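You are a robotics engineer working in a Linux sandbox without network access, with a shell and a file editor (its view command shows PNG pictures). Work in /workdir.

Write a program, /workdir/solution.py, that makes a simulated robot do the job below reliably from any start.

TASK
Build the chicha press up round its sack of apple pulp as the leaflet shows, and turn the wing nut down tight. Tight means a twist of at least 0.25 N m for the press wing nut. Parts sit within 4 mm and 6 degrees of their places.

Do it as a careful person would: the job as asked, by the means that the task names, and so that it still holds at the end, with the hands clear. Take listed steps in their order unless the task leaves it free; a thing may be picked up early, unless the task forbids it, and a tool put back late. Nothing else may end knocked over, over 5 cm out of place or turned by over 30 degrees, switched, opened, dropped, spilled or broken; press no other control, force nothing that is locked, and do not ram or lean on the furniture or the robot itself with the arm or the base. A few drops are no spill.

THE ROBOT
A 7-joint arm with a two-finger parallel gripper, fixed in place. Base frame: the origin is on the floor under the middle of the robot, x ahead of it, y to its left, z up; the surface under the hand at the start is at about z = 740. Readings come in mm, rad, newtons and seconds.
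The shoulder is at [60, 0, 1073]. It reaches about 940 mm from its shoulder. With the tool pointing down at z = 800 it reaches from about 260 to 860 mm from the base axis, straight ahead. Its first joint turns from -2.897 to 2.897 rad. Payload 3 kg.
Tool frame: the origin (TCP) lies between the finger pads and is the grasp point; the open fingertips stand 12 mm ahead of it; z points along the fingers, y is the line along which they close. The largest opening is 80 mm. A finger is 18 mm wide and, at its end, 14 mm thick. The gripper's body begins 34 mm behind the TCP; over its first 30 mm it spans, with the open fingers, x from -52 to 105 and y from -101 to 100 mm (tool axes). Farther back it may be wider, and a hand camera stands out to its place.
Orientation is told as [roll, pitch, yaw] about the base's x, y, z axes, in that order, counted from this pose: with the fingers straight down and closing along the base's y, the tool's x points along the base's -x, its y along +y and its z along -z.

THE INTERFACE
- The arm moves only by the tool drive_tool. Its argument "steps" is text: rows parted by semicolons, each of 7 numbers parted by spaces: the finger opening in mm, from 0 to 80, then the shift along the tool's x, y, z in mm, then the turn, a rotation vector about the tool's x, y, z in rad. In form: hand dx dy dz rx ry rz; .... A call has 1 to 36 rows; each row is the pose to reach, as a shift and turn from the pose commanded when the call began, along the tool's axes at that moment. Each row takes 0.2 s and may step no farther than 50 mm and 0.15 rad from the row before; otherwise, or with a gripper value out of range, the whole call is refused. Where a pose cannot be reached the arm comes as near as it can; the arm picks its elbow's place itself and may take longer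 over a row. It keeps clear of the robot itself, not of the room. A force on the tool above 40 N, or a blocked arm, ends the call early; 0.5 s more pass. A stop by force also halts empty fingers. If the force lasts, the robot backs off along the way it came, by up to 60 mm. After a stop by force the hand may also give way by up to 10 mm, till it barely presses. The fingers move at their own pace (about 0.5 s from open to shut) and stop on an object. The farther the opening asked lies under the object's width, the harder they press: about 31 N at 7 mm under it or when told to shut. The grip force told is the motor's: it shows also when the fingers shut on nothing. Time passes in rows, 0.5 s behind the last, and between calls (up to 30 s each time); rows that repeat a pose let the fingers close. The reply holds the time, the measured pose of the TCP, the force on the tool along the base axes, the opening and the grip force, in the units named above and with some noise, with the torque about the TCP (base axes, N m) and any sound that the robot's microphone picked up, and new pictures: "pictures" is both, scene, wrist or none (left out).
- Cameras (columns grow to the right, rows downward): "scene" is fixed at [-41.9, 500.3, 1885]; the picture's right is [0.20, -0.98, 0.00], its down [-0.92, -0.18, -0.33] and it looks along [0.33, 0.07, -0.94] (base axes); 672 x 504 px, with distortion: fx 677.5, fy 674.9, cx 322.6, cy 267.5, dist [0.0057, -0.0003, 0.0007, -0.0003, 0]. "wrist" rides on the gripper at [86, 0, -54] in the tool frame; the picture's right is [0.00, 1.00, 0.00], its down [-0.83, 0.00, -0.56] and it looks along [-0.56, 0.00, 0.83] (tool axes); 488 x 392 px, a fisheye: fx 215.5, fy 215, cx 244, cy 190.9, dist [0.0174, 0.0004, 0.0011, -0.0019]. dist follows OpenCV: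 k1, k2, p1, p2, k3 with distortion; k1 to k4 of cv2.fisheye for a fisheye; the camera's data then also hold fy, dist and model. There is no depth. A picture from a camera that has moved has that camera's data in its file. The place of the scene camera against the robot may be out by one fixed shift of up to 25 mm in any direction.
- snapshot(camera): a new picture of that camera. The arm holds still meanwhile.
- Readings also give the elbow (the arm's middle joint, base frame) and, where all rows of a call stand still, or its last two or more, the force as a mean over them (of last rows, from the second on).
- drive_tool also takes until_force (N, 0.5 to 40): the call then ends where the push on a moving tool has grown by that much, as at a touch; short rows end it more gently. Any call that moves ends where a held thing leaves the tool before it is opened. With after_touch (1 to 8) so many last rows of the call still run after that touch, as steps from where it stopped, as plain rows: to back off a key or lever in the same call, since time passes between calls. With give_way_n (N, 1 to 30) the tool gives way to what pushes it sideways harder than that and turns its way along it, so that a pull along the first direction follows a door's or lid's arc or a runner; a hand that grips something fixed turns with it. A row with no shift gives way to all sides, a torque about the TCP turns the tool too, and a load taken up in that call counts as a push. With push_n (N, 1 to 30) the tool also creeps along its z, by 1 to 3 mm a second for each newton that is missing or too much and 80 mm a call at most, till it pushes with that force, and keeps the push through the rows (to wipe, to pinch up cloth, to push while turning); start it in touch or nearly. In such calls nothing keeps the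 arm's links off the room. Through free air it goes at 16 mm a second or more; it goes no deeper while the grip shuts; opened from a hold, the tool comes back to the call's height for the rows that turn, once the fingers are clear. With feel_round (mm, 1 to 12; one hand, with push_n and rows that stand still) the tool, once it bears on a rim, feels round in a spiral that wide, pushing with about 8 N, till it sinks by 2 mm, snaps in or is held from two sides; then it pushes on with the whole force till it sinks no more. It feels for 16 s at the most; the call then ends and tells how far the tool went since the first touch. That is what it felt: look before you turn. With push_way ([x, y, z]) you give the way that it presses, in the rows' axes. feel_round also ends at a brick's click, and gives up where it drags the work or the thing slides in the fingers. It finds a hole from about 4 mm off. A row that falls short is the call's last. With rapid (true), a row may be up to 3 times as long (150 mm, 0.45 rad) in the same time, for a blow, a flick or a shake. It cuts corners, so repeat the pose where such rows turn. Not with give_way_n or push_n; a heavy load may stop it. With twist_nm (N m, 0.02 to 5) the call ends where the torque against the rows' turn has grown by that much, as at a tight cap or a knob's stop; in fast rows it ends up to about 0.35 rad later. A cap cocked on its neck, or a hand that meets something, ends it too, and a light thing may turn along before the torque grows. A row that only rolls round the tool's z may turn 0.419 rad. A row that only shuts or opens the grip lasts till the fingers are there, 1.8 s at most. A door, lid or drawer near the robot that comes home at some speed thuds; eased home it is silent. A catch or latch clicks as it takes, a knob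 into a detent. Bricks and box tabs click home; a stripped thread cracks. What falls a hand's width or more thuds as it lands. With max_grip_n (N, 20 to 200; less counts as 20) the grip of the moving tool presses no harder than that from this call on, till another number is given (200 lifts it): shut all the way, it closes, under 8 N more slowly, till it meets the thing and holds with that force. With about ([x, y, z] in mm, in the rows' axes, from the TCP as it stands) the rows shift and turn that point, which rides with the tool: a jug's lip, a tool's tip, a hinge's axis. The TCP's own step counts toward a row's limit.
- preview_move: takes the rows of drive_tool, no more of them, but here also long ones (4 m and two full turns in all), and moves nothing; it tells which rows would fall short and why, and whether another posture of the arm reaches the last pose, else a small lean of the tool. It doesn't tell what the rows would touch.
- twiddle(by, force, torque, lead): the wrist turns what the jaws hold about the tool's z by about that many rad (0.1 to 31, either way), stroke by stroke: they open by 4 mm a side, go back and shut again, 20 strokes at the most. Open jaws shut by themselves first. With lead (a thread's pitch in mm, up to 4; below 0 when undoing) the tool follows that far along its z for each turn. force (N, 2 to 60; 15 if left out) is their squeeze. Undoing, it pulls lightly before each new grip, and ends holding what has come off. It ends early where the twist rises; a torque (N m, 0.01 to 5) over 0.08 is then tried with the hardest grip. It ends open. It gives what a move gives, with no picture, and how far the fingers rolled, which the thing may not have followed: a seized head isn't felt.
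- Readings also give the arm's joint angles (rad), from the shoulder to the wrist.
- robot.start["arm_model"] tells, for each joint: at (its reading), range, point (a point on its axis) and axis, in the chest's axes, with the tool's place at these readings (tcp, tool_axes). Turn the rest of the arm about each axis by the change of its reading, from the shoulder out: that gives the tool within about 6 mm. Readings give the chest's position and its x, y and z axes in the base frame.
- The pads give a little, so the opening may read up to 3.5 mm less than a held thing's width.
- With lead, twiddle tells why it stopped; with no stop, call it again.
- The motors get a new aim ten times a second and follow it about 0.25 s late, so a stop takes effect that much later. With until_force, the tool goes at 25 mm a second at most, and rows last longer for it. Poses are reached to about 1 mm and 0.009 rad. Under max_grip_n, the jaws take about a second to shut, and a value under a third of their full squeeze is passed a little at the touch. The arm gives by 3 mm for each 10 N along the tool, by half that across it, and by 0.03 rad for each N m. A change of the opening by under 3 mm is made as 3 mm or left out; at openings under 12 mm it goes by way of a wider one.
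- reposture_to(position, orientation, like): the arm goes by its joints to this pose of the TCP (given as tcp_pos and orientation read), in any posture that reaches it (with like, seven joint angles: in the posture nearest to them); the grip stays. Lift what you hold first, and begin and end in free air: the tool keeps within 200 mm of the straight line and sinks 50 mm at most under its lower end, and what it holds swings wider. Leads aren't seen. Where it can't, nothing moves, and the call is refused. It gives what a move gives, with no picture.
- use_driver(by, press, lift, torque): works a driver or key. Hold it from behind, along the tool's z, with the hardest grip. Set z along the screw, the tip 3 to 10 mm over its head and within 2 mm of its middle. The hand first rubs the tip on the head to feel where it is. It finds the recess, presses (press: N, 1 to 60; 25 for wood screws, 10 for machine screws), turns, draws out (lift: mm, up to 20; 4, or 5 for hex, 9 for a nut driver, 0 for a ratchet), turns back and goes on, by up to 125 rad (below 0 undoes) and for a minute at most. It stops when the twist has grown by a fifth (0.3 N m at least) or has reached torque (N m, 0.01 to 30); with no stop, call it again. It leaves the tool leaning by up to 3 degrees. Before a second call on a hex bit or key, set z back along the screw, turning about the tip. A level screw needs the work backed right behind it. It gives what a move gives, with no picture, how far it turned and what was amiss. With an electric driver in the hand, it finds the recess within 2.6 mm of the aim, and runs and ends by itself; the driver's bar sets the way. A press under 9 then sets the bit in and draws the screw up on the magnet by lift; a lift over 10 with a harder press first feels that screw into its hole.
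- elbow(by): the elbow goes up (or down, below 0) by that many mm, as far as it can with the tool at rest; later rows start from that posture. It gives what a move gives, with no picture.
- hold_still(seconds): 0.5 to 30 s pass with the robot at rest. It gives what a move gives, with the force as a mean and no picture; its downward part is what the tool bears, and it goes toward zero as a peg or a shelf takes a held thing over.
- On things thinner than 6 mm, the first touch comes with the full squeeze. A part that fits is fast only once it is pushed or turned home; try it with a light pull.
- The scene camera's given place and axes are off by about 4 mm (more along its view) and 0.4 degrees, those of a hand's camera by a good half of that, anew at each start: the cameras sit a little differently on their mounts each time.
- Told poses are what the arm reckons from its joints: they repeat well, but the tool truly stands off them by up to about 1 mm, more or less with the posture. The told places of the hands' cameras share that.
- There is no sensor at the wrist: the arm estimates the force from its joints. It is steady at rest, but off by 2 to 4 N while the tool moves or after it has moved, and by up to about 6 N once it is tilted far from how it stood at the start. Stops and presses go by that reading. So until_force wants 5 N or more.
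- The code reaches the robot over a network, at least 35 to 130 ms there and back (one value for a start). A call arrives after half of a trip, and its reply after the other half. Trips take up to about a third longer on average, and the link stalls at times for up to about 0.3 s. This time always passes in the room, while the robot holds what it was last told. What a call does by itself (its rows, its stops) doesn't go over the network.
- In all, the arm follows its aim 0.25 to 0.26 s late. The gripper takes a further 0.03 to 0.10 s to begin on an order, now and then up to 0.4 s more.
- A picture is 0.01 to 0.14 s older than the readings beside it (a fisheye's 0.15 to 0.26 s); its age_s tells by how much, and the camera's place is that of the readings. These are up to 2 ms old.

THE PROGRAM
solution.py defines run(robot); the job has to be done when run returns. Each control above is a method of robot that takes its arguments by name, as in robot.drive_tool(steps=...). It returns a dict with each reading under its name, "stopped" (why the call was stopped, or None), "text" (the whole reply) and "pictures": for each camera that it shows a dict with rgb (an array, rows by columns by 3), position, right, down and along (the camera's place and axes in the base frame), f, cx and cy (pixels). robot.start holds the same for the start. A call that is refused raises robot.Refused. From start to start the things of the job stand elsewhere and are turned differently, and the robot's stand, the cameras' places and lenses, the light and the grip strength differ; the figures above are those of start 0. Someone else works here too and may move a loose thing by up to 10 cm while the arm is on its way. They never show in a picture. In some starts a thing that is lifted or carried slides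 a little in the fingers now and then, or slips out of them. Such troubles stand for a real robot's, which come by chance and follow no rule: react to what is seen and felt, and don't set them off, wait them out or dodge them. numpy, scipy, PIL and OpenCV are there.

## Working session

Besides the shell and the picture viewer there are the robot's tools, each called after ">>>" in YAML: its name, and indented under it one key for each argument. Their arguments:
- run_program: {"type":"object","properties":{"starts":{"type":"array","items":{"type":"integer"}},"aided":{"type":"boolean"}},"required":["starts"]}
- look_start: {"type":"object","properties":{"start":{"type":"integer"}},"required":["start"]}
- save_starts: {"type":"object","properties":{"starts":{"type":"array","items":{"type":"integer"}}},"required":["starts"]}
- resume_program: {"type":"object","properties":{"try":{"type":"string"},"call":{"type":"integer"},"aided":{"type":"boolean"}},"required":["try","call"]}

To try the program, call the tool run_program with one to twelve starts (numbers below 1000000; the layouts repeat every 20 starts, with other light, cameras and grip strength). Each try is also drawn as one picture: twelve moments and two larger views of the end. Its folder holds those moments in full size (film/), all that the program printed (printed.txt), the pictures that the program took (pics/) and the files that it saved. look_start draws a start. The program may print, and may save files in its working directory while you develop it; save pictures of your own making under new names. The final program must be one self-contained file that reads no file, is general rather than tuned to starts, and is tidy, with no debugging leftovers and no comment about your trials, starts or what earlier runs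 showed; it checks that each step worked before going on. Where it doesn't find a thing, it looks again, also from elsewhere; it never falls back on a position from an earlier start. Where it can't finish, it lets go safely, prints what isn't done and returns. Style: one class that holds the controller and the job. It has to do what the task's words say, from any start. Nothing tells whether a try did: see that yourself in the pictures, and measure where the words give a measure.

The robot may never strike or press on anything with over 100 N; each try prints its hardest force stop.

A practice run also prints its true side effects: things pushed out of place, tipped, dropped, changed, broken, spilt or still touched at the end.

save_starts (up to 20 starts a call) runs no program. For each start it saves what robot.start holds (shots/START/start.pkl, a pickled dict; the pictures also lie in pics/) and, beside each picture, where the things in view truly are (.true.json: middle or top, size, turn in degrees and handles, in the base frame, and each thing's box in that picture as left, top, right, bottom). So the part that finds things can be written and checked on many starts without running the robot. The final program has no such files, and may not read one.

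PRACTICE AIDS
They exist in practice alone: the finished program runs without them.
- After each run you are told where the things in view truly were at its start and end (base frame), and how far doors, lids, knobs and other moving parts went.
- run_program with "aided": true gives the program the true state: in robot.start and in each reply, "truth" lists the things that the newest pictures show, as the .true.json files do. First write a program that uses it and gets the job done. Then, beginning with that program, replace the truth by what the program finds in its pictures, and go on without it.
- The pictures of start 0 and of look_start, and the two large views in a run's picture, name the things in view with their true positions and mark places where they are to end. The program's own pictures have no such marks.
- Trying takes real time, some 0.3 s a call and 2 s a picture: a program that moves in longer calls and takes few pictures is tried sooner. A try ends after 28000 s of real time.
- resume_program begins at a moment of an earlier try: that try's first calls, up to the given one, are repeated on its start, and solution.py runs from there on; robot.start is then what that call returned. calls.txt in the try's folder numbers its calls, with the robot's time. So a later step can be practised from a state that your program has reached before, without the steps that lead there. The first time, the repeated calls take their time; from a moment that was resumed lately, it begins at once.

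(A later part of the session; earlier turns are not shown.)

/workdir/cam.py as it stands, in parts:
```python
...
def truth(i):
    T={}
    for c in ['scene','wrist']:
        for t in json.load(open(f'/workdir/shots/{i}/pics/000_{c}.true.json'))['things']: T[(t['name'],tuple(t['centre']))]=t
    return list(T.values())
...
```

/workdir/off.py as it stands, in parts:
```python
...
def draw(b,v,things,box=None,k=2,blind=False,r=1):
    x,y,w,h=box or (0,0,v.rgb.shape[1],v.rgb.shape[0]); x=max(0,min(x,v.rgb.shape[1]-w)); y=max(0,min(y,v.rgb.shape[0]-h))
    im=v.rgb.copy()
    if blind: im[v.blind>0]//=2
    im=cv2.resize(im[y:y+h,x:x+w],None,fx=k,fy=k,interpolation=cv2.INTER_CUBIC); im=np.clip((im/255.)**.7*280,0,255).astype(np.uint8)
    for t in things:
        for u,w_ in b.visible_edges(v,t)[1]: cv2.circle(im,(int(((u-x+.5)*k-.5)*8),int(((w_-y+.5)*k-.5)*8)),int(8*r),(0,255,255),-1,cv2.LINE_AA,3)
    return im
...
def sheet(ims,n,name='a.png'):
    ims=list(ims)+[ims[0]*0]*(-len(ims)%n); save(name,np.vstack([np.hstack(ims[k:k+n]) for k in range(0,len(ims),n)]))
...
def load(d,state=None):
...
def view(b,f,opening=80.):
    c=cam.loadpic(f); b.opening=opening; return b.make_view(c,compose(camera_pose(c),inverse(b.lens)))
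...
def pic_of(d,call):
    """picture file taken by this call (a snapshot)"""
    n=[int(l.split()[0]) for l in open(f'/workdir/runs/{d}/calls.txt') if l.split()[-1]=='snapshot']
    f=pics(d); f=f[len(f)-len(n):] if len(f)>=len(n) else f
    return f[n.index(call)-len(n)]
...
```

```bash
cd /workdir && cat off.py dev_log.py dev_truth.py dev_a.py dev_drop.py dev_d1.py dev_nut.py ed.py build.sh
```

```text
import subprocess,importlib,sys
import os
if not os.environ.get('NOBUILD'): subprocess.run(['bash','/workdir/build.sh','/workdir/sol_off.py'],cwd='/workdir')
import sol_off as S
from sol_off import *
import cam,pickle,glob,time
from cam import save
np.set_printoptions(precision=2,suppress=True,linewidth=170)
SH=S.shapes()
def blank():
    b=object.__new__(S.PressBuilder); b.shapes=SH; b.held=None; b.lens=(np.array([[0,1,0],[-.827,0,-.5623],[-.5623,0,.827]]).T,np.array([85.8,0,-53.9])); b.opening=80.; b.mount=np.zeros(6); b.white=np.array([-.04,-.05]); b.things=[]; b.mishaps=[]; b.views=[]; b.random=np.random.default_rng(0); return b
def tool_of(c):
    A=cam.axes(c); M=np.array([[0,1,0],[-.827,0,-.5623],[-.5623,0,.827]]); R=A.T@M
    return R,np.array(c['position'])-R@[85.8,0,-53.9]
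def views_of(b,d): return [b.make_view(c,tool_of(c)) for c in (cam.loadpic(f) for f in sorted(glob.glob(f'/workdir/runs/{d}/pics/*wrist.png')))]
def draw(b,v,things,box=None,k=2,blind=False,r=1):
    x,y,w,h=box or (0,0,v.rgb.shape[1],v.rgb.shape[0]); x=max(0,min(x,v.rgb.shape[1]-w)); y=max(0,min(y,v.rgb.shape[0]-h))
    im=v.rgb.copy()
    if blind: im[v.blind>0]//=2
    im=cv2.resize(im[y:y+h,x:x+w],None,fx=k,fy=k,interpolation=cv2.INTER_CUBIC); im=np.clip((im/255.)**.7*280,0,255).astype(np.uint8)
    for t in things:
        for u,w_ in b.visible_edges(v,t)[1]: cv2.circle(im,(int(((u-x+.5)*k-.5)*8),int(((w_-y+.5)*k-.5)*8)),int(8*r),(0,255,255),-1,cv2.LINE_AA,3)
    return im
def zoom(b,v,t,w=130,h=100,k=4):
    u=b.project(v,t.shape.cloud.mean(0)@t.pose[0].T+t.pose[1]).astype(int); return draw(b,v,[t],(u[0]-w//2,u[1]-h//2,w,h),k)
def sheet(ims,n,name='a.png'):
    ims=list(ims)+[ims[0]*0]*(-len(ims)%n); save(name,np.vstack([np.hstack(ims[k:k+n]) for k in range(0,len(ims),n)]))
KIND={'oak stave':'stave','press block':'block','half plate':'plate','iron hoop':'hoop','thrust washer':'washer','press wing nut':'nut'}
def true_things(b,T):
    out=[]
    for t in T:
        k=KIND.get(t['name'])
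        if not k or t['tilt']: continue
        R=turn(np.radians(t['yaw'])*Z); c=np.array(t['centre'],float); z=t['foot_top_z'][0]
        c[2]=z+{'stave':57.5,'block':22.5,'washer':6}.get(k,0)
        if k=='plate': c-=R@Y*28
        out.append(b.thing(k,(R,c)))
    return out
def survey_dir(i):
    return '005_start17' if i==17 else sorted(d.split('/')[-1] for d in glob.glob(f'/workdir/runs/01[01]_start{i}'))[-1]
def survey(i):
    b=blank(); s=cam.start(i); b.shoulder=np.array([60,0,1073.]); b.roll_range=[-3.648,2.077]; b.views=views_of(b,survey_dir(i)); b.balance_white(b.views[1:4],b.views[2].tool[1]); 
    for v in b.views: b.update_view(v)
    return b
GR=S.grasps()
def scene(i):
    """true upright parts + detected rest"""
    b=blank(); b.grasps=GR; b.shoulder=np.array([60,0,1073.]); b.roll_range=[-3.648,2.077]
    _,T=pickle.load(open(f'/workdir/v/s{i}.pkl','rb')); tr=cam.truth(i); b.things=true_things(b,tr)
    for k,p in T:
        x=b.thing(k,p)
        if k in('press','rack','leaflet','nut') or k=='stave' and abs(p[0][2,2])<.95: b.things.append(x)
        if k=='press': b.press=x
    b.seen_on_table=[b.middle(t)[:2] for t in b.things if t.kind!='leaflet']; b.places=b.lay_out()
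    return b
def load(d,state=None):
    f=sorted(glob.glob(f'/workdir/runs/{d}/state_*.pkl')); f=f[0] if state is None else (f[state] if isinstance(state,int) else glob.glob(f'/workdir/runs/{d}/*_{state}.pkl')[0])
    st=pickle.load(open(f,'rb')); b=blank(); b.grasps=GR
    b.mount,b.white,b.lens,b.shoulder,b.roll_range,b.seen_on_table=st['mount'],st['white'],st['lens'],st['shoulder'],st['roll_range'],st['seen']
    for k,p,pl,sc in st['things']:
        if k=='washer' and not st.get('v'): p=p[0],p[1]+6*p[0][:,2]
        t=b.thing(k,p); t.place,t.score,t.doubtful=pl,sc,False; b.things.append(t)
        if k=='press': b.press=t
    b.places=b.lay_out()
    for t in b.things: t.place=min((q for q in b.places if q.kind==t.kind),key=lambda q:b.misfit(t,q)) if t.place else None
    return b
def pics(d): return sorted(glob.glob(f'/workdir/runs/{d}/pics/*wrist.png'))
def view(b,f,opening=80.):
    c=cam.loadpic(f); b.opening=opening; return b.make_view(c,compose(camera_pose(c),inverse(b.lens)))
def top(b,size=260,k=.75,label=''):
    P=b.press.pose; n=int(2*size*k); im=np.full((n,n,3),235,np.uint8)
    col=dict(press=(200,60,60),rack=(200,200,150),stave=(210,140,20),block=(120,50,20),plate=(230,190,60),hoop=(50,50,50),washer=(90,120,200),nut=(255,0,120),leaflet=(180,180,180))
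    f=lambda p:(int(n/2+p[1]*k),int(n/2+p[0]*k))
    pts=[(p[2],f(p),col[t.kind]) for t in b.things for p in ((t.shape.cloud@t.pose[0].T+t.pose[1])-P[1])@P[0]]
    for z,q,c in sorted(pts): cv2.circle(im,q,2,tuple(int(x*(1-z/400)) for x in c),-1)
    s=(b.shoulder-P[1])@P[0]; cv2.line(im,f(unit(s*[1,1,0])*200),f(unit(s*[1,1,0])*260),(0,160,0),2); cv2.putText(im,label,(5,20),0,.6,(0,0,0),2); cv2.rectangle(im,(0,0),(n-1,n-1),(0,0,0))
    return im
def pic_of(d,call):
    """picture file taken by this call (a snapshot)"""
    n=[int(l.split()[0]) for l in open(f'/workdir/runs/{d}/calls.txt') if l.split()[-1]=='snapshot']
    f=pics(d); f=f[len(f)-len(n):] if len(f)>=len(n) else f
    return f[n.index(call)-len(n)]
from scipy.spatial import ConvexHull
_HULL={}
def hull_com(kind):
    if kind not in _HULL:
        f=SH[kind]; g=np.random.default_rng(0).uniform(f.cloud.min(0),f.cloud.max(0),(200000,3)); g=g[np.min([gap_to(s,g) for s in f.solids],0)<0]
        c=np.vstack([outline(s,1.5)[0][:,:3] for s in f.solids]); _HULL[kind]=c[ConvexHull(c).vertices]-g.mean(0),g.mean(0)
    return _HULL[kind]
def topple(kind,pose):
    """quasi-static rest on the table"""
    h,com=hull_com(kind); R=pose[0]; at=R@com+pose[1]; rg=np.random.default_rng(0)
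    for step in (.03,)*120+(.01,)*30+(.002,)*40+(.0004,)*30:
        a=rg.uniform(0,6.3)+np.arange(48)*np.pi/24; T=np.concatenate([[R],turn(step*np.c_[np.cos(a),np.sin(a),0*a])@R]); R=T[(-(T[:,2]@h.T).min(1)).argmin()]
    k=abs(R[2]).argmax()
    if abs(R[2,k])>.9995: R=turn(np.cross(R[:,k]*np.sign(R[2,k]),Z))@R
    return R,np.r_[(at-R@com)[:2],TABLE-(h@R[2]).min()-R[2]@com]
tl=lambda p: np.degrees(np.arccos(min(1,-p[0][2,2])))
ptl=lambda p: np.degrees(np.arccos(np.clip(p[0][2,2],-1,1)))
def ladder(b,pl,out,n_max=6):
    b.take_stock=b.tour=lambda *k:None
    for n in range(n_max):
        parts=b.candidates(pl); pl.limit=AWKWARD+(0 if pl.kind=='nut' else 2*n)
        if not parts: out.append(pl.kind+':none'); return False
        t1=time.time(); p=next(b.moves(parts,pl),None)
        if p is None:
            s=next(filter(None,(b.plan_shove(x,pl) for x in parts)),None)
            if s:
                x=s.part; out.append('%s SHOVE(%s tilt %d %.0fs)'%(x.kind,(s.shift@b.press.pose[0])[:2].round(),tl(s.start),time.time()-t1)); x.pose=shifted(x.pose,s.shift); continue
            p=next(b.moves(b.neighbours(parts),pl),None)
        if p is None: x=parts[0]; out.append(x.kind+' STUCK'); x.pose=pl.poses[0]; x.place=pl; return False
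        x=p.part; x.pose=p.end.part
        if p.place is pl:
            x.place=pl; out.append('%s%.0f(t%d w%d d%.0f)'%(pl.kind[0],p.cost,tl(p.end.tool),p.grasp.width,p.end.drop) if p.cost>8 or n else 'f' if p.grasp.width==11 else '%.0f'%p.end.drop); return True
        lv='L' if p.start.opening-p.grasp.width>14 else ''
        if p.place.tilted:
            x.pose=topple(x.kind,x.pose); out.append('%s TIP%s(%.0f w%d t%d,%d %d->%d %.0fs)'%(x.kind,lv,p.cost,p.grasp.width,tl(p.start.tool),tl(p.end.tool),ptl(p.end.part),ptl(x.pose),time.time()-t1))
        else: out.append('%s PARK%s(%.0f w%d t%d,%d z%.0f %.0fs)'%(x.kind,lv,p.cost,p.grasp.width,tl(p.start.tool),tl(p.end.tool),abs(x.pose[0][2,2]),time.time()-t1))
    out.append('LOOP'); x.pose=pl.poses[0]; x.place=pl
    return False


import pickle as _pk, time as _time, traceback as _tb, os as _os
np.set_printoptions(precision=1, suppress=True, linewidth=200)
_LOG = open('log.txt', 'w')
_N = [0]
def L(*a): print(*a, file=_LOG, flush=True)
def _deg(R): return np.degrees(turn_vector(R))
def _wrap(name, before=None, after=None):
    f = getattr(PressBuilder, name)
    def g(self, *a, **k):
        st = before(self, *a, **k) if before else None
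        try: r = f(self, *a, **k)
        except Trouble as e:
            L('  !!', name, e, '| call', _N[0]); raise
        if after: after(self, st, r, *a, **k)
        return r
    setattr(PressBuilder, name, g)
class _Count:
    def __init__(s, r): s.r = r; s.start = r.start; s.Refused = r.Refused; s.truth = {}
    def __getattr__(s, n):
        def f(**k):
            _N[0] += 1
            x = getattr(s.r, n)(**k)
            if x.get('truth') is not None: s.truth = x['truth']
            t = x.get('text', '')
            snd = [l for l in t.split('\n') if 'sound' in l.lower() or 'heard' in l.lower()]
            if x.get('stopped') or snd: L('     call', _N[0], n, str(x.get('stopped'))[:70], snd, 'F', x.get('contact_force'))
            return x
        return f
def _true(self, part):
    T = getattr(self.robot, 'truth', None)
    if not T: return ''
    T = T.get('things', []) if isinstance(T, dict) else T
    m = self.middle(part); c = [t for t in T if np.linalg.norm(np.array(t['centre']) - m) < 25]
    return ' true ' + str([(t['name'][-5:], np.array(t['centre']) - m, t['yaw'], t['tilt']) for t in c])
def _dump(self, name):
    _pk.dump(dict(things=[(t.kind, t.pose, bool(t.place), t.score) for t in self.things], mount=self.mount, white=self.white, lens=self.lens,
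                  shoulder=self.shoulder, roll_range=self.roll_range, seen=self.seen_on_table, call=_N[0], v=2), open(name, 'wb'))
def _stock(self): return ' '.join('%s:%d' % (k, self.missing(k)) for k in STOCK if self.missing(k)) + ' | low ' + str([(t.kind, round(float(t.score), 2), self.middle(t).round()) for t in self.loose_parts() if t.score < .6 or not self.lies_flat(t)])
_wrap('calibrate', None, lambda s, st, r, v: L('press', s.press.pose[1], round(np.degrees(heading(s.press.pose[0][:, 0])), 1), 'mount', s.mount[:3], 'call', _N[0]))
_wrap('take_stock', None, lambda s, st, r, *a, **k: L('scanned, missing', _stock(s), 'call', _N[0], 'cpu %.0f' % _time.process_time()))
_wrap('inspect', lambda s, p, *a, **k: L(' inspect', p, 'before: missing', _stock(s)), lambda s, st, r, *a, **k: L('   -> missing', _stock(s), 'call', _N[0]))
_wrap('look', None, lambda s, st, r: setattr(s, '_view', r))
def _tilt(p): return round(np.degrees(np.arccos(min(1, -p[0][2, 2]))))
_wrap('pick', lambda s, p: (_dump(s, 'state_%04d.pkl' % _N[0]), L('PICK', p.part.kind, s.middle(p.part), 'tip %d' % np.degrees(np.arccos(p.end.part[0][2, 2].clip(-1, 1))) if p.place.tilted else '' if p.place in s.places else 'park', 'cost %.1f w%d open %d tilt %d/%d drop %.0f' % (p.cost, p.grasp.width, p.start.opening, _tilt(p.start.tool), _tilt(p.end.tool), p.end.drop), 'call', _N[0], 't', s.reply['time'], 'cpu %.0f' % _time.process_time())),
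      lambda s, st, r, p: L('   held at', s.opening, 'joints', s.joints))
_wrap('track', lambda s, p, v: p.pose, lambda s, st, r, p, v: L('   track', p.pose[1] - st[1], _deg(p.pose[0] @ st[0].T), 'rate %.2f' % s.rating(p, v[-1:]), _true(s, p)))
_wrap('check_hold', lambda s: s.held.pose, lambda s, st, r: L('   hold', compose(s.held.pose, inverse(st))[1], _deg(s.held.pose[0] @ st[0].T), 'rate %.2f' % s.rating(s.held.part, [s._view]), 'call', _N[0], _true(s, s.held.part)))
_wrap('set_opening', lambda s, w: L('   open', w, 'at', s.tool[1], 'F', s.reply['contact_force'], 'call', _N[0]) if w else None)
_wrap('put', lambda s, p: s.held.part, lambda s, st, r, p: L('   put', r, 'call', _N[0], _true(s, st)))
_wrap('check_seats', lambda s, p: _N[0], lambda s, st, r, p: L('   seated, calls', _N[0] - st, _true(s, p)))
_wrap('shove', lambda s, p: (_dump(s, 'state_%04d.pkl' % _N[0]), L('SHOVE', p.part.kind, s.middle(p.part), p.shift, 'tilt', _tilt(p.start), 'cost %.1f' % p.cost, 'call', _N[0], 'cpu %.0f' % _time.process_time())))
_wrap('recover', lambda s, p: L('RECOVER held', bool(s.held), s.opening, 'at', s.tool[1], 'call', _N[0]))
_wrap('set_aside', lambda s, p: L('  set aside', 'call', _N[0]))
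_wrap('travel', None, lambda s, st, r, g, *a: L('   (posture)', s.joints - s.posture(*s.tool).joints, _N[0]) if abs(s.joints - s.posture(*s.tool).joints).max() > 0.6 else None)
_wrap('rest_arm', lambda s: _N[0], lambda s, st, r: L('   rested', s.joints, _N[0] - st) if _N[0] > st else None)
_seems = PressBuilder.seems_seated
def _seat(self, part, views, tol):
    pose, mid = part.pose, self.middle(part); fit = self.fit; out = []
    def spy(t, v, *a, **k):
        fit(t, v, *a, **k); out[:] = self.middle(t) - mid, _deg(t.pose[0] @ pose[0].T), 'edges %.2f' % self.match(t, v).edges
    self.fit = spy
    try: r = _seems(self, part, views, tol)
    finally: del self.fit
    if not r or len(views) > 1 or part is getattr(self, '_last', None): L('   seat fit', part.kind, r, *out, _true(self, part) if len(views) > 1 else '')
    return r
PressBuilder.seems_seated = _seat
_wrap('check_seats', lambda s, p: setattr(s, '_last', p))
_wrap('examine', lambda s, p, q, v: _dump(s, 'exam_%04d.pkl' % _N[0]), lambda s, st, r, p, q, v: L('   examine', p.kind, 'score %.2f misfit %.2f known %s seated %s' % (p.score, s.misfit(p, q), s.knows(p), bool(p.place)), _N[0]))
def _show(s, tag): L('  nut', tag, 'call', _N[0], 't', s.reply['time'], 'z %.1f' % (s.tool[1][2] - TABLE), 'yaw %.3f' % heading(-s.tool[0][:, 0]), 'q7 %.2f' % s.joints[6], 'F', s.reply['contact_force'], 'T', s.reply['wrist_torque'], 'w', s.opening)
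_wrap('spin_round', None, lambda s, st, r, a, *b, **k: _show(s, 'spin %.2f %s' % (a, r)))
_wrap('find_wings', lambda s, n: n.pose, lambda s, st, r, n: L('  wings off %.2f z %.1f -> %.1f yaw %.3f' % (r, st[1][2] - TABLE, n.pose[1][2] - TABLE, heading(n.pose[0][:, 0]))))
_wrap('tighten', lambda s, n: _dump(s, 'state_%04d.pkl' % _N[0]), lambda s, st, r, n: L('TIGHT', _N[0], s.reply['time']))
_wrap('push_wings', lambda s, n: _dump(s, 'state_%04d.pkl' % _N[0]))
def _resume(robot, path):
    d = _pk.load(open(path, 'rb'))
    b = object.__new__(PressBuilder); b.robot = robot; b.shapes, b.grasps = shapes(), grasps(); b.held = None; b.random = np.random.default_rng(0)
    b.mount, b.white, b.lens, b.shoulder, b.roll_range, b.seen_on_table = d['mount'], d['white'], d['lens'], d['shoulder'], d['roll_range'], d['seen']
    b.things = []
    for k, p, pl, sc in d['things']:
        if k == 'washer' and not d.get('v'): p = p[0], p[1] + 6 * p[0][:, 2]
        t = b.thing(k, p); t.place, t.score, t.doubtful = pl, sc, False; b.things.append(t)
        if k == 'press': b.press = t
    b.places = b.lay_out(); b.mishaps = []
    for t in b.things:
        t.place = min((q for q in b.places if q.kind == t.kind), key=lambda q: b.misfit(t, q)) if t.place else None
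    _N[0] = d['call']
    b.asked = 80.0; b.note(robot.hold_still(seconds=0.5)); b.asked = min(b.opening, 80.0)
    return b

_rng = np.random.default_rng()
_TRUTH = {}
_wrap('look', None, lambda s, st, r: (_TRUTH.__setitem__(_N[0], (s.robot.truth, s.opening)), _N[0] % 5 or _pk.dump(_TRUTH, open('truth.pkl', 'wb'))))
_NAMES = dict(stave='stave', block='block', plate='plate', hoop='hoop', washer='washer', nut='nut')
def _strangers(b, kind):
    out = []
    for call in sorted(_TRUTH)[-4:]:
        T = _TRUTH[call][0]; T = T.get('things', []) if isinstance(T, dict) else T
        for t in T:
            c = np.array(t['centre'], float)
            if t['name'].endswith(kind) and not any(np.linalg.norm(b.middle(x) - c) < 12 for x in b.things if x.kind == kind) and not any(np.linalg.norm(o[0] - c) < 5 for o in out):
                out.append((c, 'press frame', (c - b.press.pose[1]) @ b.press.pose[0], t['yaw'], t['tilt']))
    return out
_wrap('inspect', None, lambda s, st, r, *a, **k: [L('   UNKNOWN', k, x) for k in _NAMES for x in _strangers(s, k)])

_wrap('recover', lambda s, p: _dump(s, 'rec_%04d.pkl' % _N[0]))
_wrap('withdraw', lambda s: _pk.dump(_TRUTH, open('truth.pkl', 'wb')))

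def run(robot):
    try:
        b = PressBuilder(_Count(robot)); b.build(); _dump(b, 'end_%04d.pkl' % _N[0]); L('END', _N[0], b.reply['time'], 'cpu %.0f' % _time.process_time())
    except Exception:
        L(_tb.format_exc())
_insert = PressBuilder.insert
ARM = dict(n=0)
def _slip(b, place, end):
    if place not in b.places or ARM['n'] <= 0: return _insert(b, place, end)
    ARM['n'] -= 1
    path = b.route(b.tool_for(place, end, *place.way[0]))
    n = _rng.integers(1, len(path)) if _rng.random() < ARM.get('open', .55) else len(path) - _rng.integers(1, 6)
    n = max(n, 1); b.drive(path[:n])
    cloud = b.cloud(); a = _rng.uniform(0, 6.3); tilt = _rng.uniform(0, 0.45) * np.r_[np.cos(a), np.sin(a), 0]
    for f in (1, .5, .2, 0):
        pose = turn(f * tilt) @ b.tool[0], b.tool[1]
        if b.free_gap(pose, cloud) > 8 and np.isfinite(b.posture(*pose).strain): break
    b.drive([pose])
    m = b.middle(b.held.part)
    L('DROP', place.kind, 'at', (m - b.press.pose[1]) @ b.press.pose[0], 'row %d/%d tilt %.2f' % (n, len(path), f * np.linalg.norm(tilt)), 'call', _N[0])
    b.asked = min(b.held.width + 5, 80); b.drive([(b.tool[0], path[min(n, len(path) - 1)][1])]); b.set_opening(0)
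    b.forget(b.held.part); _dump(b, 'drop_%04d.pkl' % _N[0])
    raise Trouble('dev drop')
PressBuilder.insert = _slip
def _ticket():
    k = 0
    while True:
        try: _os.mkdir('/tmp/ticket%d' % k); return k
        except FileExistsError: k += 1
def _work(b, place, tries, until):
    """the job's loop for one place; until() ends it"""
    upset = False; place.tries = 0
    while place.tries < tries and (upset or not until()) and b.reply['time'] < ARM['end']:
        place.limit = AWKWARD + (0 if place.kind == 'nut' else 2 * place.tries); place.tries += 1
        try:
            (b.recover if upset else b.attempt)(place); upset = False
        except (Trouble, b.robot.Refused) as e:
            L('  trouble:', e); upset = True
    L('RESULT', place.kind, 'OK' if until() else 'FAILED', 'tries', place.tries, 'call', _N[0], 't', b.reply['time'])
    return until()

def run(robot):
    try:
        k = _ticket(); ARM['end'] = 1350
        b = PressBuilder(_Count(robot)); V_ = b.locate_press() + b.tour(.5); b.calibrate(V_); b.take_stock(V_); b.places = b.lay_out()
        if k % 2 == 0:
            L('SCENARIO staves')
            lost = 0
            for place in b.places[:10]:
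                if b.reply['time'] > ARM['end'] or not b.loose_parts('stave'): break
                ARM['n'] = 1
                _work(b, place, 8, lambda: place not in b.open_places())
                if b.missing('stave'): L('LOST', b.missing('stave')); STOCK['stave'] -= b.missing('stave')
        else:
            L('SCENARIO flips')
            order = ['plate', 'hoop', 'nut', 'plate', 'washer', 'block', 'nut', 'plate', 'hoop'] if k == 1 else ['nut', 'plate', 'hoop', 'plate', 'block', 'hoop', 'washer', 'nut', 'plate']
            for kind in order:
                if b.reply['time'] > ARM['end']: break
                place = next(p for p in b.places if p.kind == kind); parts = b.loose_parts(kind)
                for x in parts[1:]: x.kind = 'rack'; STOCK[kind] -= 1
                plan = next((p for x in parts[:1] for p in b.plans(x, b.tippings(x, (120, 90, 70)))), None)
                if plan is None: L('no flip plan', kind); continue
                try:
                    b.rest_arm(); b.pick(plan); end = b.stance_with_held(plan.place) or plan.end
                    b.travel(b.tool_for(plan.place, end, 0, _rng.uniform(25, 70)))
                    L('DROP', kind, 'flip at', b.middle(plan.part), 'call', _N[0])
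                    b.set_opening(min(80, b.held.width + 30)); b.set_opening(0); b.forget(plan.part); _dump(b, 'drop_%04d.pkl' % _N[0]); b.recover(place)
                except Trouble as e:
                    L('  trouble:', e)
                    with contextlib.suppress(Trouble): b.recover(place)
                _work(b, place, 7, lambda: any(b.stands(x) and any(b.plans(x, [place])) for x in b.loose_parts(kind)))
                if b.missing(kind): L('LOST', kind); STOCK[kind] -= b.missing(kind)
        b.withdraw(); L('END', _N[0], b.reply['time'], 'cpu %.0f' % _time.process_time())
    except Exception:
        L(_tb.format_exc())

def run(robot):
    try:
        b = _resume(_Count(robot), '/workdir/runs/017_start17/state_0334.pkl')
        b.assemble()
        nut = next(t for t in b.things if t.kind == 'nut')
        for k in range(16):
            b.find_wings(nut)
            if b.run_down(nut): break
        L('---- curve')
        b.find_wings(nut)
        b.straddle(nut, 70, 0.95)
        y0 = heading(-b.tool[0][:, 0]); cmd = 0
        for k in range(90):
            a = 0.04 if k < 3 else 0.02
            b.send([np.r_[0, 0, 0, 0, 0, a / 2], np.r_[0, 0, 0, 0, 0, a]]); cmd += a
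            r = b.reply; m = wrap(y0 - heading(-b.tool[0][:, 0]))
            h = b.robot.hold_still(seconds=0.5); b.note(h); m2 = wrap(y0 - heading(-b.tool[0][:, 0]))
            L('cmd %.3f meas %.3f %.3f' % (cmd, m, m2), 'T', r['wrist_torque'], h['wrist_torque'], 'F', h['contact_force'], 'w', b.opening, 'z %.1f' % b.tool[1][2], _N[0])
            if k % 10 == 9: b.look(); L(_true(b, nut))
            if abs(h['wrist_torque'][2]) > 2.6: break
        b.spin_round(-0.2, 0.04); b.let_go(70, 36); b.find_wings(nut); b.withdraw()
    except Exception:
        L(_tb.format_exc())
def sub(path, old, new):
    s=open(path).read(); assert s.count(old)==1, (path, old[:60], s.count(old)); open(path,'w').write(s.replace(old,new))
def cut(path, start, end, new):
    s=open(path).read(); assert s.count(start)==1,(start,s.count(start)); i=s.index(start); j=s.index(end,i+1) if end else len(s); open(path,'w').write(s[:i]+new+s[j:])
H,A,V,S,P,U,J=['/workdir/src/'+n+'.py' for n in '00_head 10_arm 20_vision 30_search 40_plan 45_survey 50_job'.split()]
cat src/*.py > ${1:-solution.py}
```

```bash
cd /workdir && ls runs/024_start48 | head -50 && grep -n "" runs/024_start48/log.txt | sed -n 50,125p | cut -c1-260
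```

```text
calls.txt
end_0704.pkl
exam_0199.pkl
exam_0208.pkl
exam_0505.pkl
film
film.png
log.txt
pics
printed.txt
rec_0199.pkl
rec_0294.pkl
rec_0311.pkl
rec_0355.pkl
rec_0425.pkl
rec_0496.pkl
solution.py
state_0052.pkl
state_0071.pkl
state_0093.pkl
state_0112.pkl
state_0130.pkl
state_0147.pkl
state_0175.pkl
state_0216.pkl
state_0236.pkl
state_0255.pkl
state_0273.pkl
state_0292.pkl
state_0306.pkl
state_0320.pkl
state_0336.pkl
state_0353.pkl
state_0364.pkl
state_0385.pkl
state_0403.pkl
state_0420.pkl
state_0435.pkl
state_0452.pkl
state_0469.pkl
state_0489.pkl
state_0515.pkl
state_0540.pkl
state_0557.pkl
state_0574.pkl
state_0678.pkl
truth.pkl
50:   seated, calls 1  true [('stave', array([ 0.4,  0.6, -0.5]), 171.0, 0)]
51:PICK stave [153.9 419.6 797.5]  cost 5.1 w32 open 45 tilt 8/8 drop 13 call 112 t 253.0 cpu 56
52:   track [0. 0. 0.] [-0.   0.   0.9] rate 0.78  true [('stave', array([ 0. ,  0.4, -0.5]), 169.0, 0)]
53:   track [-0.1 -0.3  0. ] [ 0.  -0.  -0.7] rate 0.80  true [('stave', array([ 0.1,  0.7, -0.5]), 169.0, 0)]
54:   hold [ 1.3 -0.  -1.1] [-0.3 -1.4  0.1] rate 0.85 call 120  true [('stave', array([ 0.5,  0.6, -1.2]), 169.0, 1)]
55:   held at 31.4 joints [ 1.7  0.  -0.3  2.5 -0.   0.8 -3.2]
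56:   hold [0.  0.  0.1] [-0.  -0.3  0.2] rate 0.83 call 122  true [('stave', array([ 0.8,  0.3, -0.9]), 135.0, 1)]
57:   hold [ 0.3 -0.  -0.4] [0.1 0.4 0.1] rate 0.77 call 124  true [('stave', array([-0.3, -0.1, -2.2]), 135.0, 1)]
58:   open 37 at [440.1 538.8 917.9] F [-0.2, 1.3, 0.8] call 127
59:   put True call 129  true [('stave', array([ 0.4,  0.4, -0.5]), 135.0, 0)]
60:   seat fit stave True [1.3 0.8 0.4] [ 0.3 -0.5 -0.3] edges 0.64 
61:   seated, calls 1  true [('stave', array([ 0.4,  0.4, -0.5]), 135.0, 0)]
62:PICK stave [377.3 760.5 797.5]  cost 5.9 w32 open 45 tilt 15/15 drop 13 call 130 t 285.0 cpu 59
63:   (posture) [ 0.3  0.1 -0.6 -0.   0.8  0.1 -0.3] 132
64:   track [ 0.2 -0.5  0. ] [ 0.  -0.  -1.2] rate 0.77  true [('stave', array([ 0.5,  1. , -0.5]), 3.0, 0)]
65:   track [0.1 0.7 0. ] [-0.   0.   1.8] rate 0.80  true [('stave', array([ 0.4,  0.3, -0.5]), 3.0, 0)]
66:   hold [-0.4  0.1 -0.9] [ 0.  -0.7  0.3] rate 0.86 call 139  true [('stave', array([ 0.3, -0.1, -1.4]), 3.0, 0)]
67:   held at 31.4 joints [ 1.5  1.1 -0.6  1.   0.8  1.  -0.8]
68:   hold [ 0.5  0.1 -0.3] [ 0.2 -0.4  0.4] rate 0.79 call 141  true [('stave', array([ 0.1, -0.2, -1. ]), 97.0, 1)]
69:   hold [-0.  -0.  -0.2] [0.2 0.3 0.3] rate 0.80 call 143  true [('stave', array([-0.4,  0.3, -2.3]), 98.0, 1)]
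70:   open 37 at [460.3 505.  918.2] F [-0.4, -0.2, 0.6] call 144
71:   put True call 146  true [('stave', array([-0.5,  0.3, -0.5]), 99.0, 0)]
72:   seat fit stave True [ 0.8  0.1 -0.1] [-0.1 -0.5 -0. ] edges 0.74 
73:   seated, calls 1  true [('stave', array([-0.5,  0.3, -0.5]), 99.0, 0)]
74:PICK stave [283.7 771.7 797.5]  cost 7.8 w11 open 24 tilt 45/45 drop 0 call 147 t 318.3 cpu 63
75:   (posture) [ 0.6  0.1 -0.6  0.1  1.  -0.1 -0.7] 148
76:   track [-0.7 -0.9  0. ] [0.  0.  0.7] rate 0.70  true [('stave', array([ 1.1,  1.2, -0.5]), -129.0, 0)]
77:   track [-0.1 -0.2  0. ] [0.  0.  0.5] rate 0.69  true [('stave', array([ 1.1,  1.4, -0.5]), -129.0, 0)]
78:   hold [0.4 0.1 0.6] [-0.2  0.1  0.2] rate 0.74 call 157  true [('stave', array([0.9, 1.7, 0.6]), -129.0, 1)]
79:   held at 10.6 joints [ 1.8  0.9 -0.6  1.6  0.2  0.  -2.6]
80:   (posture) [ 0.8  0.4 -1.2  0.   0.6 -0.  -0.4] 159
81:   hold [ 1.7  0.  -0.5] [ -0.1 -16.8   0.1] rate 0.70 call 160  true [('stave', array([  3.3, -17.7,  -2. ]), 99.0, 1)]
82:   hold [ 0.2 -0.  -0.2] [ 0.2  0.3 -0.1] rate 0.61 call 162  true [('stave', array([  3.2, -16.9,   3. ]), 99.0, 16)]
83:     call 165 drive_tool stopped in row 7: the force on the tool changed by as much as was aske [] F [-0.6, -1.2, -0.4]
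84:   hold [-6.6  0.   5.7] [-0.1 14.5  0. ] rate 0.57 call 167  true [('stave', array([ 0.3, -2.2,  8.6]), 99.0, 16)]
85:     call 170 drive_tool stopped in row 7: the force on the tool changed by as much as was aske [] F [-0.8, 0.4, 0.3]
86:   open 16 at [331.  491.6 923.5] F [-0.8, 0.4, 0.3] call 170
87:   put True call 172  true []
88:   seat fit stave True [-0.2  0.6  0.3] [-0.7 -0.2 -1.7] edges 0.55 
89:   seated, calls 1  true []
90:   (posture) [ 1.3  0.5 -1.4 -0.   0.6  0.2 -0.4] 174
91:   rested [ 1.1  0.1 -0.   2.   0.   1.1 -0.7] 2
92:PICK stave [322.7 803.6 797.5]  cost 7.1 w32 open 45 tilt 30/30 drop 11 call 175 t 370.1 cpu 65
93:   track [ 0.5 -1.4  0. ] [ 0.  -0.   0.6] rate 0.84  true [('stave', array([-0.2,  1.7, -0.5]), 16.0, 0)]
94:   track [-0.2  0.8  0. ] [ 0. -0.  3.] rate 0.85  true [('stave', array([ 0. ,  0.9, -0.5]), 16.0, 0)]
95:   hold [-0.5  0.2 -0.8] [ 0.7 -0.8 -0.1] rate 0.86 call 183  true [('stave', array([ 0.1, -0.2, -1.1]), 18.0, 1)]
96:   held at 31.4 joints [ 1.1  1.   0.2  1.1  0.3  0.7 -0.9]
97:   hold [-0.2 -0.   0.2] [0.2 0.2 0.3] rate 0.93 call 185  true [('stave', array([-0.1,  0.2, -1.1]), -46.0, 1)]
98:   hold [-0.1  0.   0. ] [0.1 0.3 0.3] rate 0.84 call 187  true [('stave', array([ 0.2,  0.2, -1.2]), -46.0, 1)]
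99:   open 37 at [347.2 445.6 917.5] F [2.0, 1.0, 2.1] call 188
100:   put True call 190  true [('stave', array([ 0.1,  0.2, -0.5]), -45.0, 0)]
101:   seat fit stave False [0.2 0.  0.6] [-0.4  0.4  0.3] edges 0.00 
102:   seat fit stave False [2.1 1.  2.2] [0.1 1.9 0.6] edges 0.38 
103:   seat fit stave True [-0.3 -0.8  0. ] [-0.5  0.7 -0.1] edges 0.71 
104:   examine stave score 0.15 misfit 3.11 known False seated False 199
105:   examine stave score 0.66 misfit 1.13 known True seated False 199
106:  !! check_seats a stave does not sit in its place | call 199
107:  !! check_seats a stave does not sit in its place | call 199
108:RECOVER held False 80.0 at [393.8 491.5 995.2] call 199
109:   examine stave score 0.68 misfit 1.06 known False seated False 208
110: inspect [393.8 491.5 770. ] before: missing stave:1 | low [('stave', 0.66, array([343., 526., 849.]))]
111:   -> missing  | low [('stave', 0.69, array([342., 526., 848.])), ('stave', 0.48, array([211., 631., 792.]))] call 216
112:   UNKNOWN stave (array([322., 506., 855.]), 'press frame', array([ 44.1, -60.2, 115. ]), 94.0, 31)
113:PICK stave [342.3 525.8 848.3]  cost 10.1 w11 open 24 tilt 34/30 drop 9 call 216 t 458.5 cpu 85
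114:   track [ 0.4  1.  -0.7] [ 0.2 -0.1 -0.2] rate 0.65  true [('stave', array([-0.7, -0.8,  0.4]), -117.0, 4)]
115:   track [0.2 0.2 0.7] [-0.4  0.4  0.3] rate 0.64  true [('stave', array([-1. , -1. , -0.3]), -117.0, 4)]
116:   hold [-0.   0.  -0.1] [-0.2 -2.8  0. ] rate 0.72 call 225  true [('stave', array([-2.2, -4.2,  1.4]), -117.0, 4)]
117:   held at 10.7 joints [ 1.1  0.7  0.   1.3 -0.   1.7 -0. ]
118:   (posture) [-0.7  0.   0.7 -0.   0.1  0.  -0. ] 227
119:   hold [ 0.1 -0.   0. ] [0.3 3.  0. ] rate 0.73 call 228  true [('stave', array([0.5, 1.3, 0.7]), 63.0, 3)]
120:   hold [ 0.2  0.  -0. ] [-0.1  0.5  0.1] rate 0.74 call 230  true [('stave', array([0.3, 0.5, 0.1]), 63.0, 0)]
121:     call 233 drive_tool stopped in row 14: the force on the tool changed by as much as was ask [] F [0.0, -0.9, 2.2]
122:   open 16 at [335.7 516.3 899.3] F [0.0, -0.9, 2.2] call 233
123:   put True call 235  true [('stave', array([-0.2,  0.5, -0.5]), 63.0, 0)]
124:   seat fit stave True [-0.8 -0.9  0.8] [-0.4  0.2  0.4] edges 0.71 
125:   seated, calls 1  true [('stave', array([-0.2,  0.5, -0.5]), 63.0, 0)]
```

```bash
cd /workdir && export OMP_NUM_THREADS=1 OPENBLAS_NUM_THREADS=1 && cat > t36.py <<'E'
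from off import *
d='024_start48'; b=load(d,'0147')
T=pickle.load(open(f'runs/{d}/truth.pkl','rb'))
ims=[]
for c in (157,160,162,167,173,191):
    v=view(b,pic_of(d,c),T[c][1]); ims.append(draw(b,v,[],(94,60,300,250),2))
    tr=T[c][0]; tr=tr.get('things',[]) if isinstance(tr,dict) else tr
    print(c,[(t['centre'],t['yaw'],t['tilt']) for t in tr if t['name'].endswith('stave') and np.linalg.norm(np.array(t['centre'])-v.tool[1])<130])
sheet(ims,3)
E
python t36.py
```

```text
157 [([284.0, 773.0, 847.0], -129.0, 1), ([323.0, 804.0, 797.0], 16.0, 0)]
160 [([330.0, 483.0, 972.0], 99.0, 1)]
162 [([339.0, 524.0, 847.0], -117.0, 0), ([367.0, 551.0, 847.0], 27.0, 0), ([337.0, 468.0, 879.0], 99.0, 16)]
167 [([339.0, 524.0, 847.0], -117.0, 0), ([406.0, 558.0, 847.0], 171.0, 0), ([367.0, 551.0, 847.0], 27.0, 0), ([336.0, 468.0, 872.0], 99.0, 16)]
173 [([322.0, 506.0, 855.0], 94.0, 31)]
191 [([322.0, 506.0, 855.0], 94.0, 31), ([351.0, 450.0, 847.0], -45.0, 0)]
```

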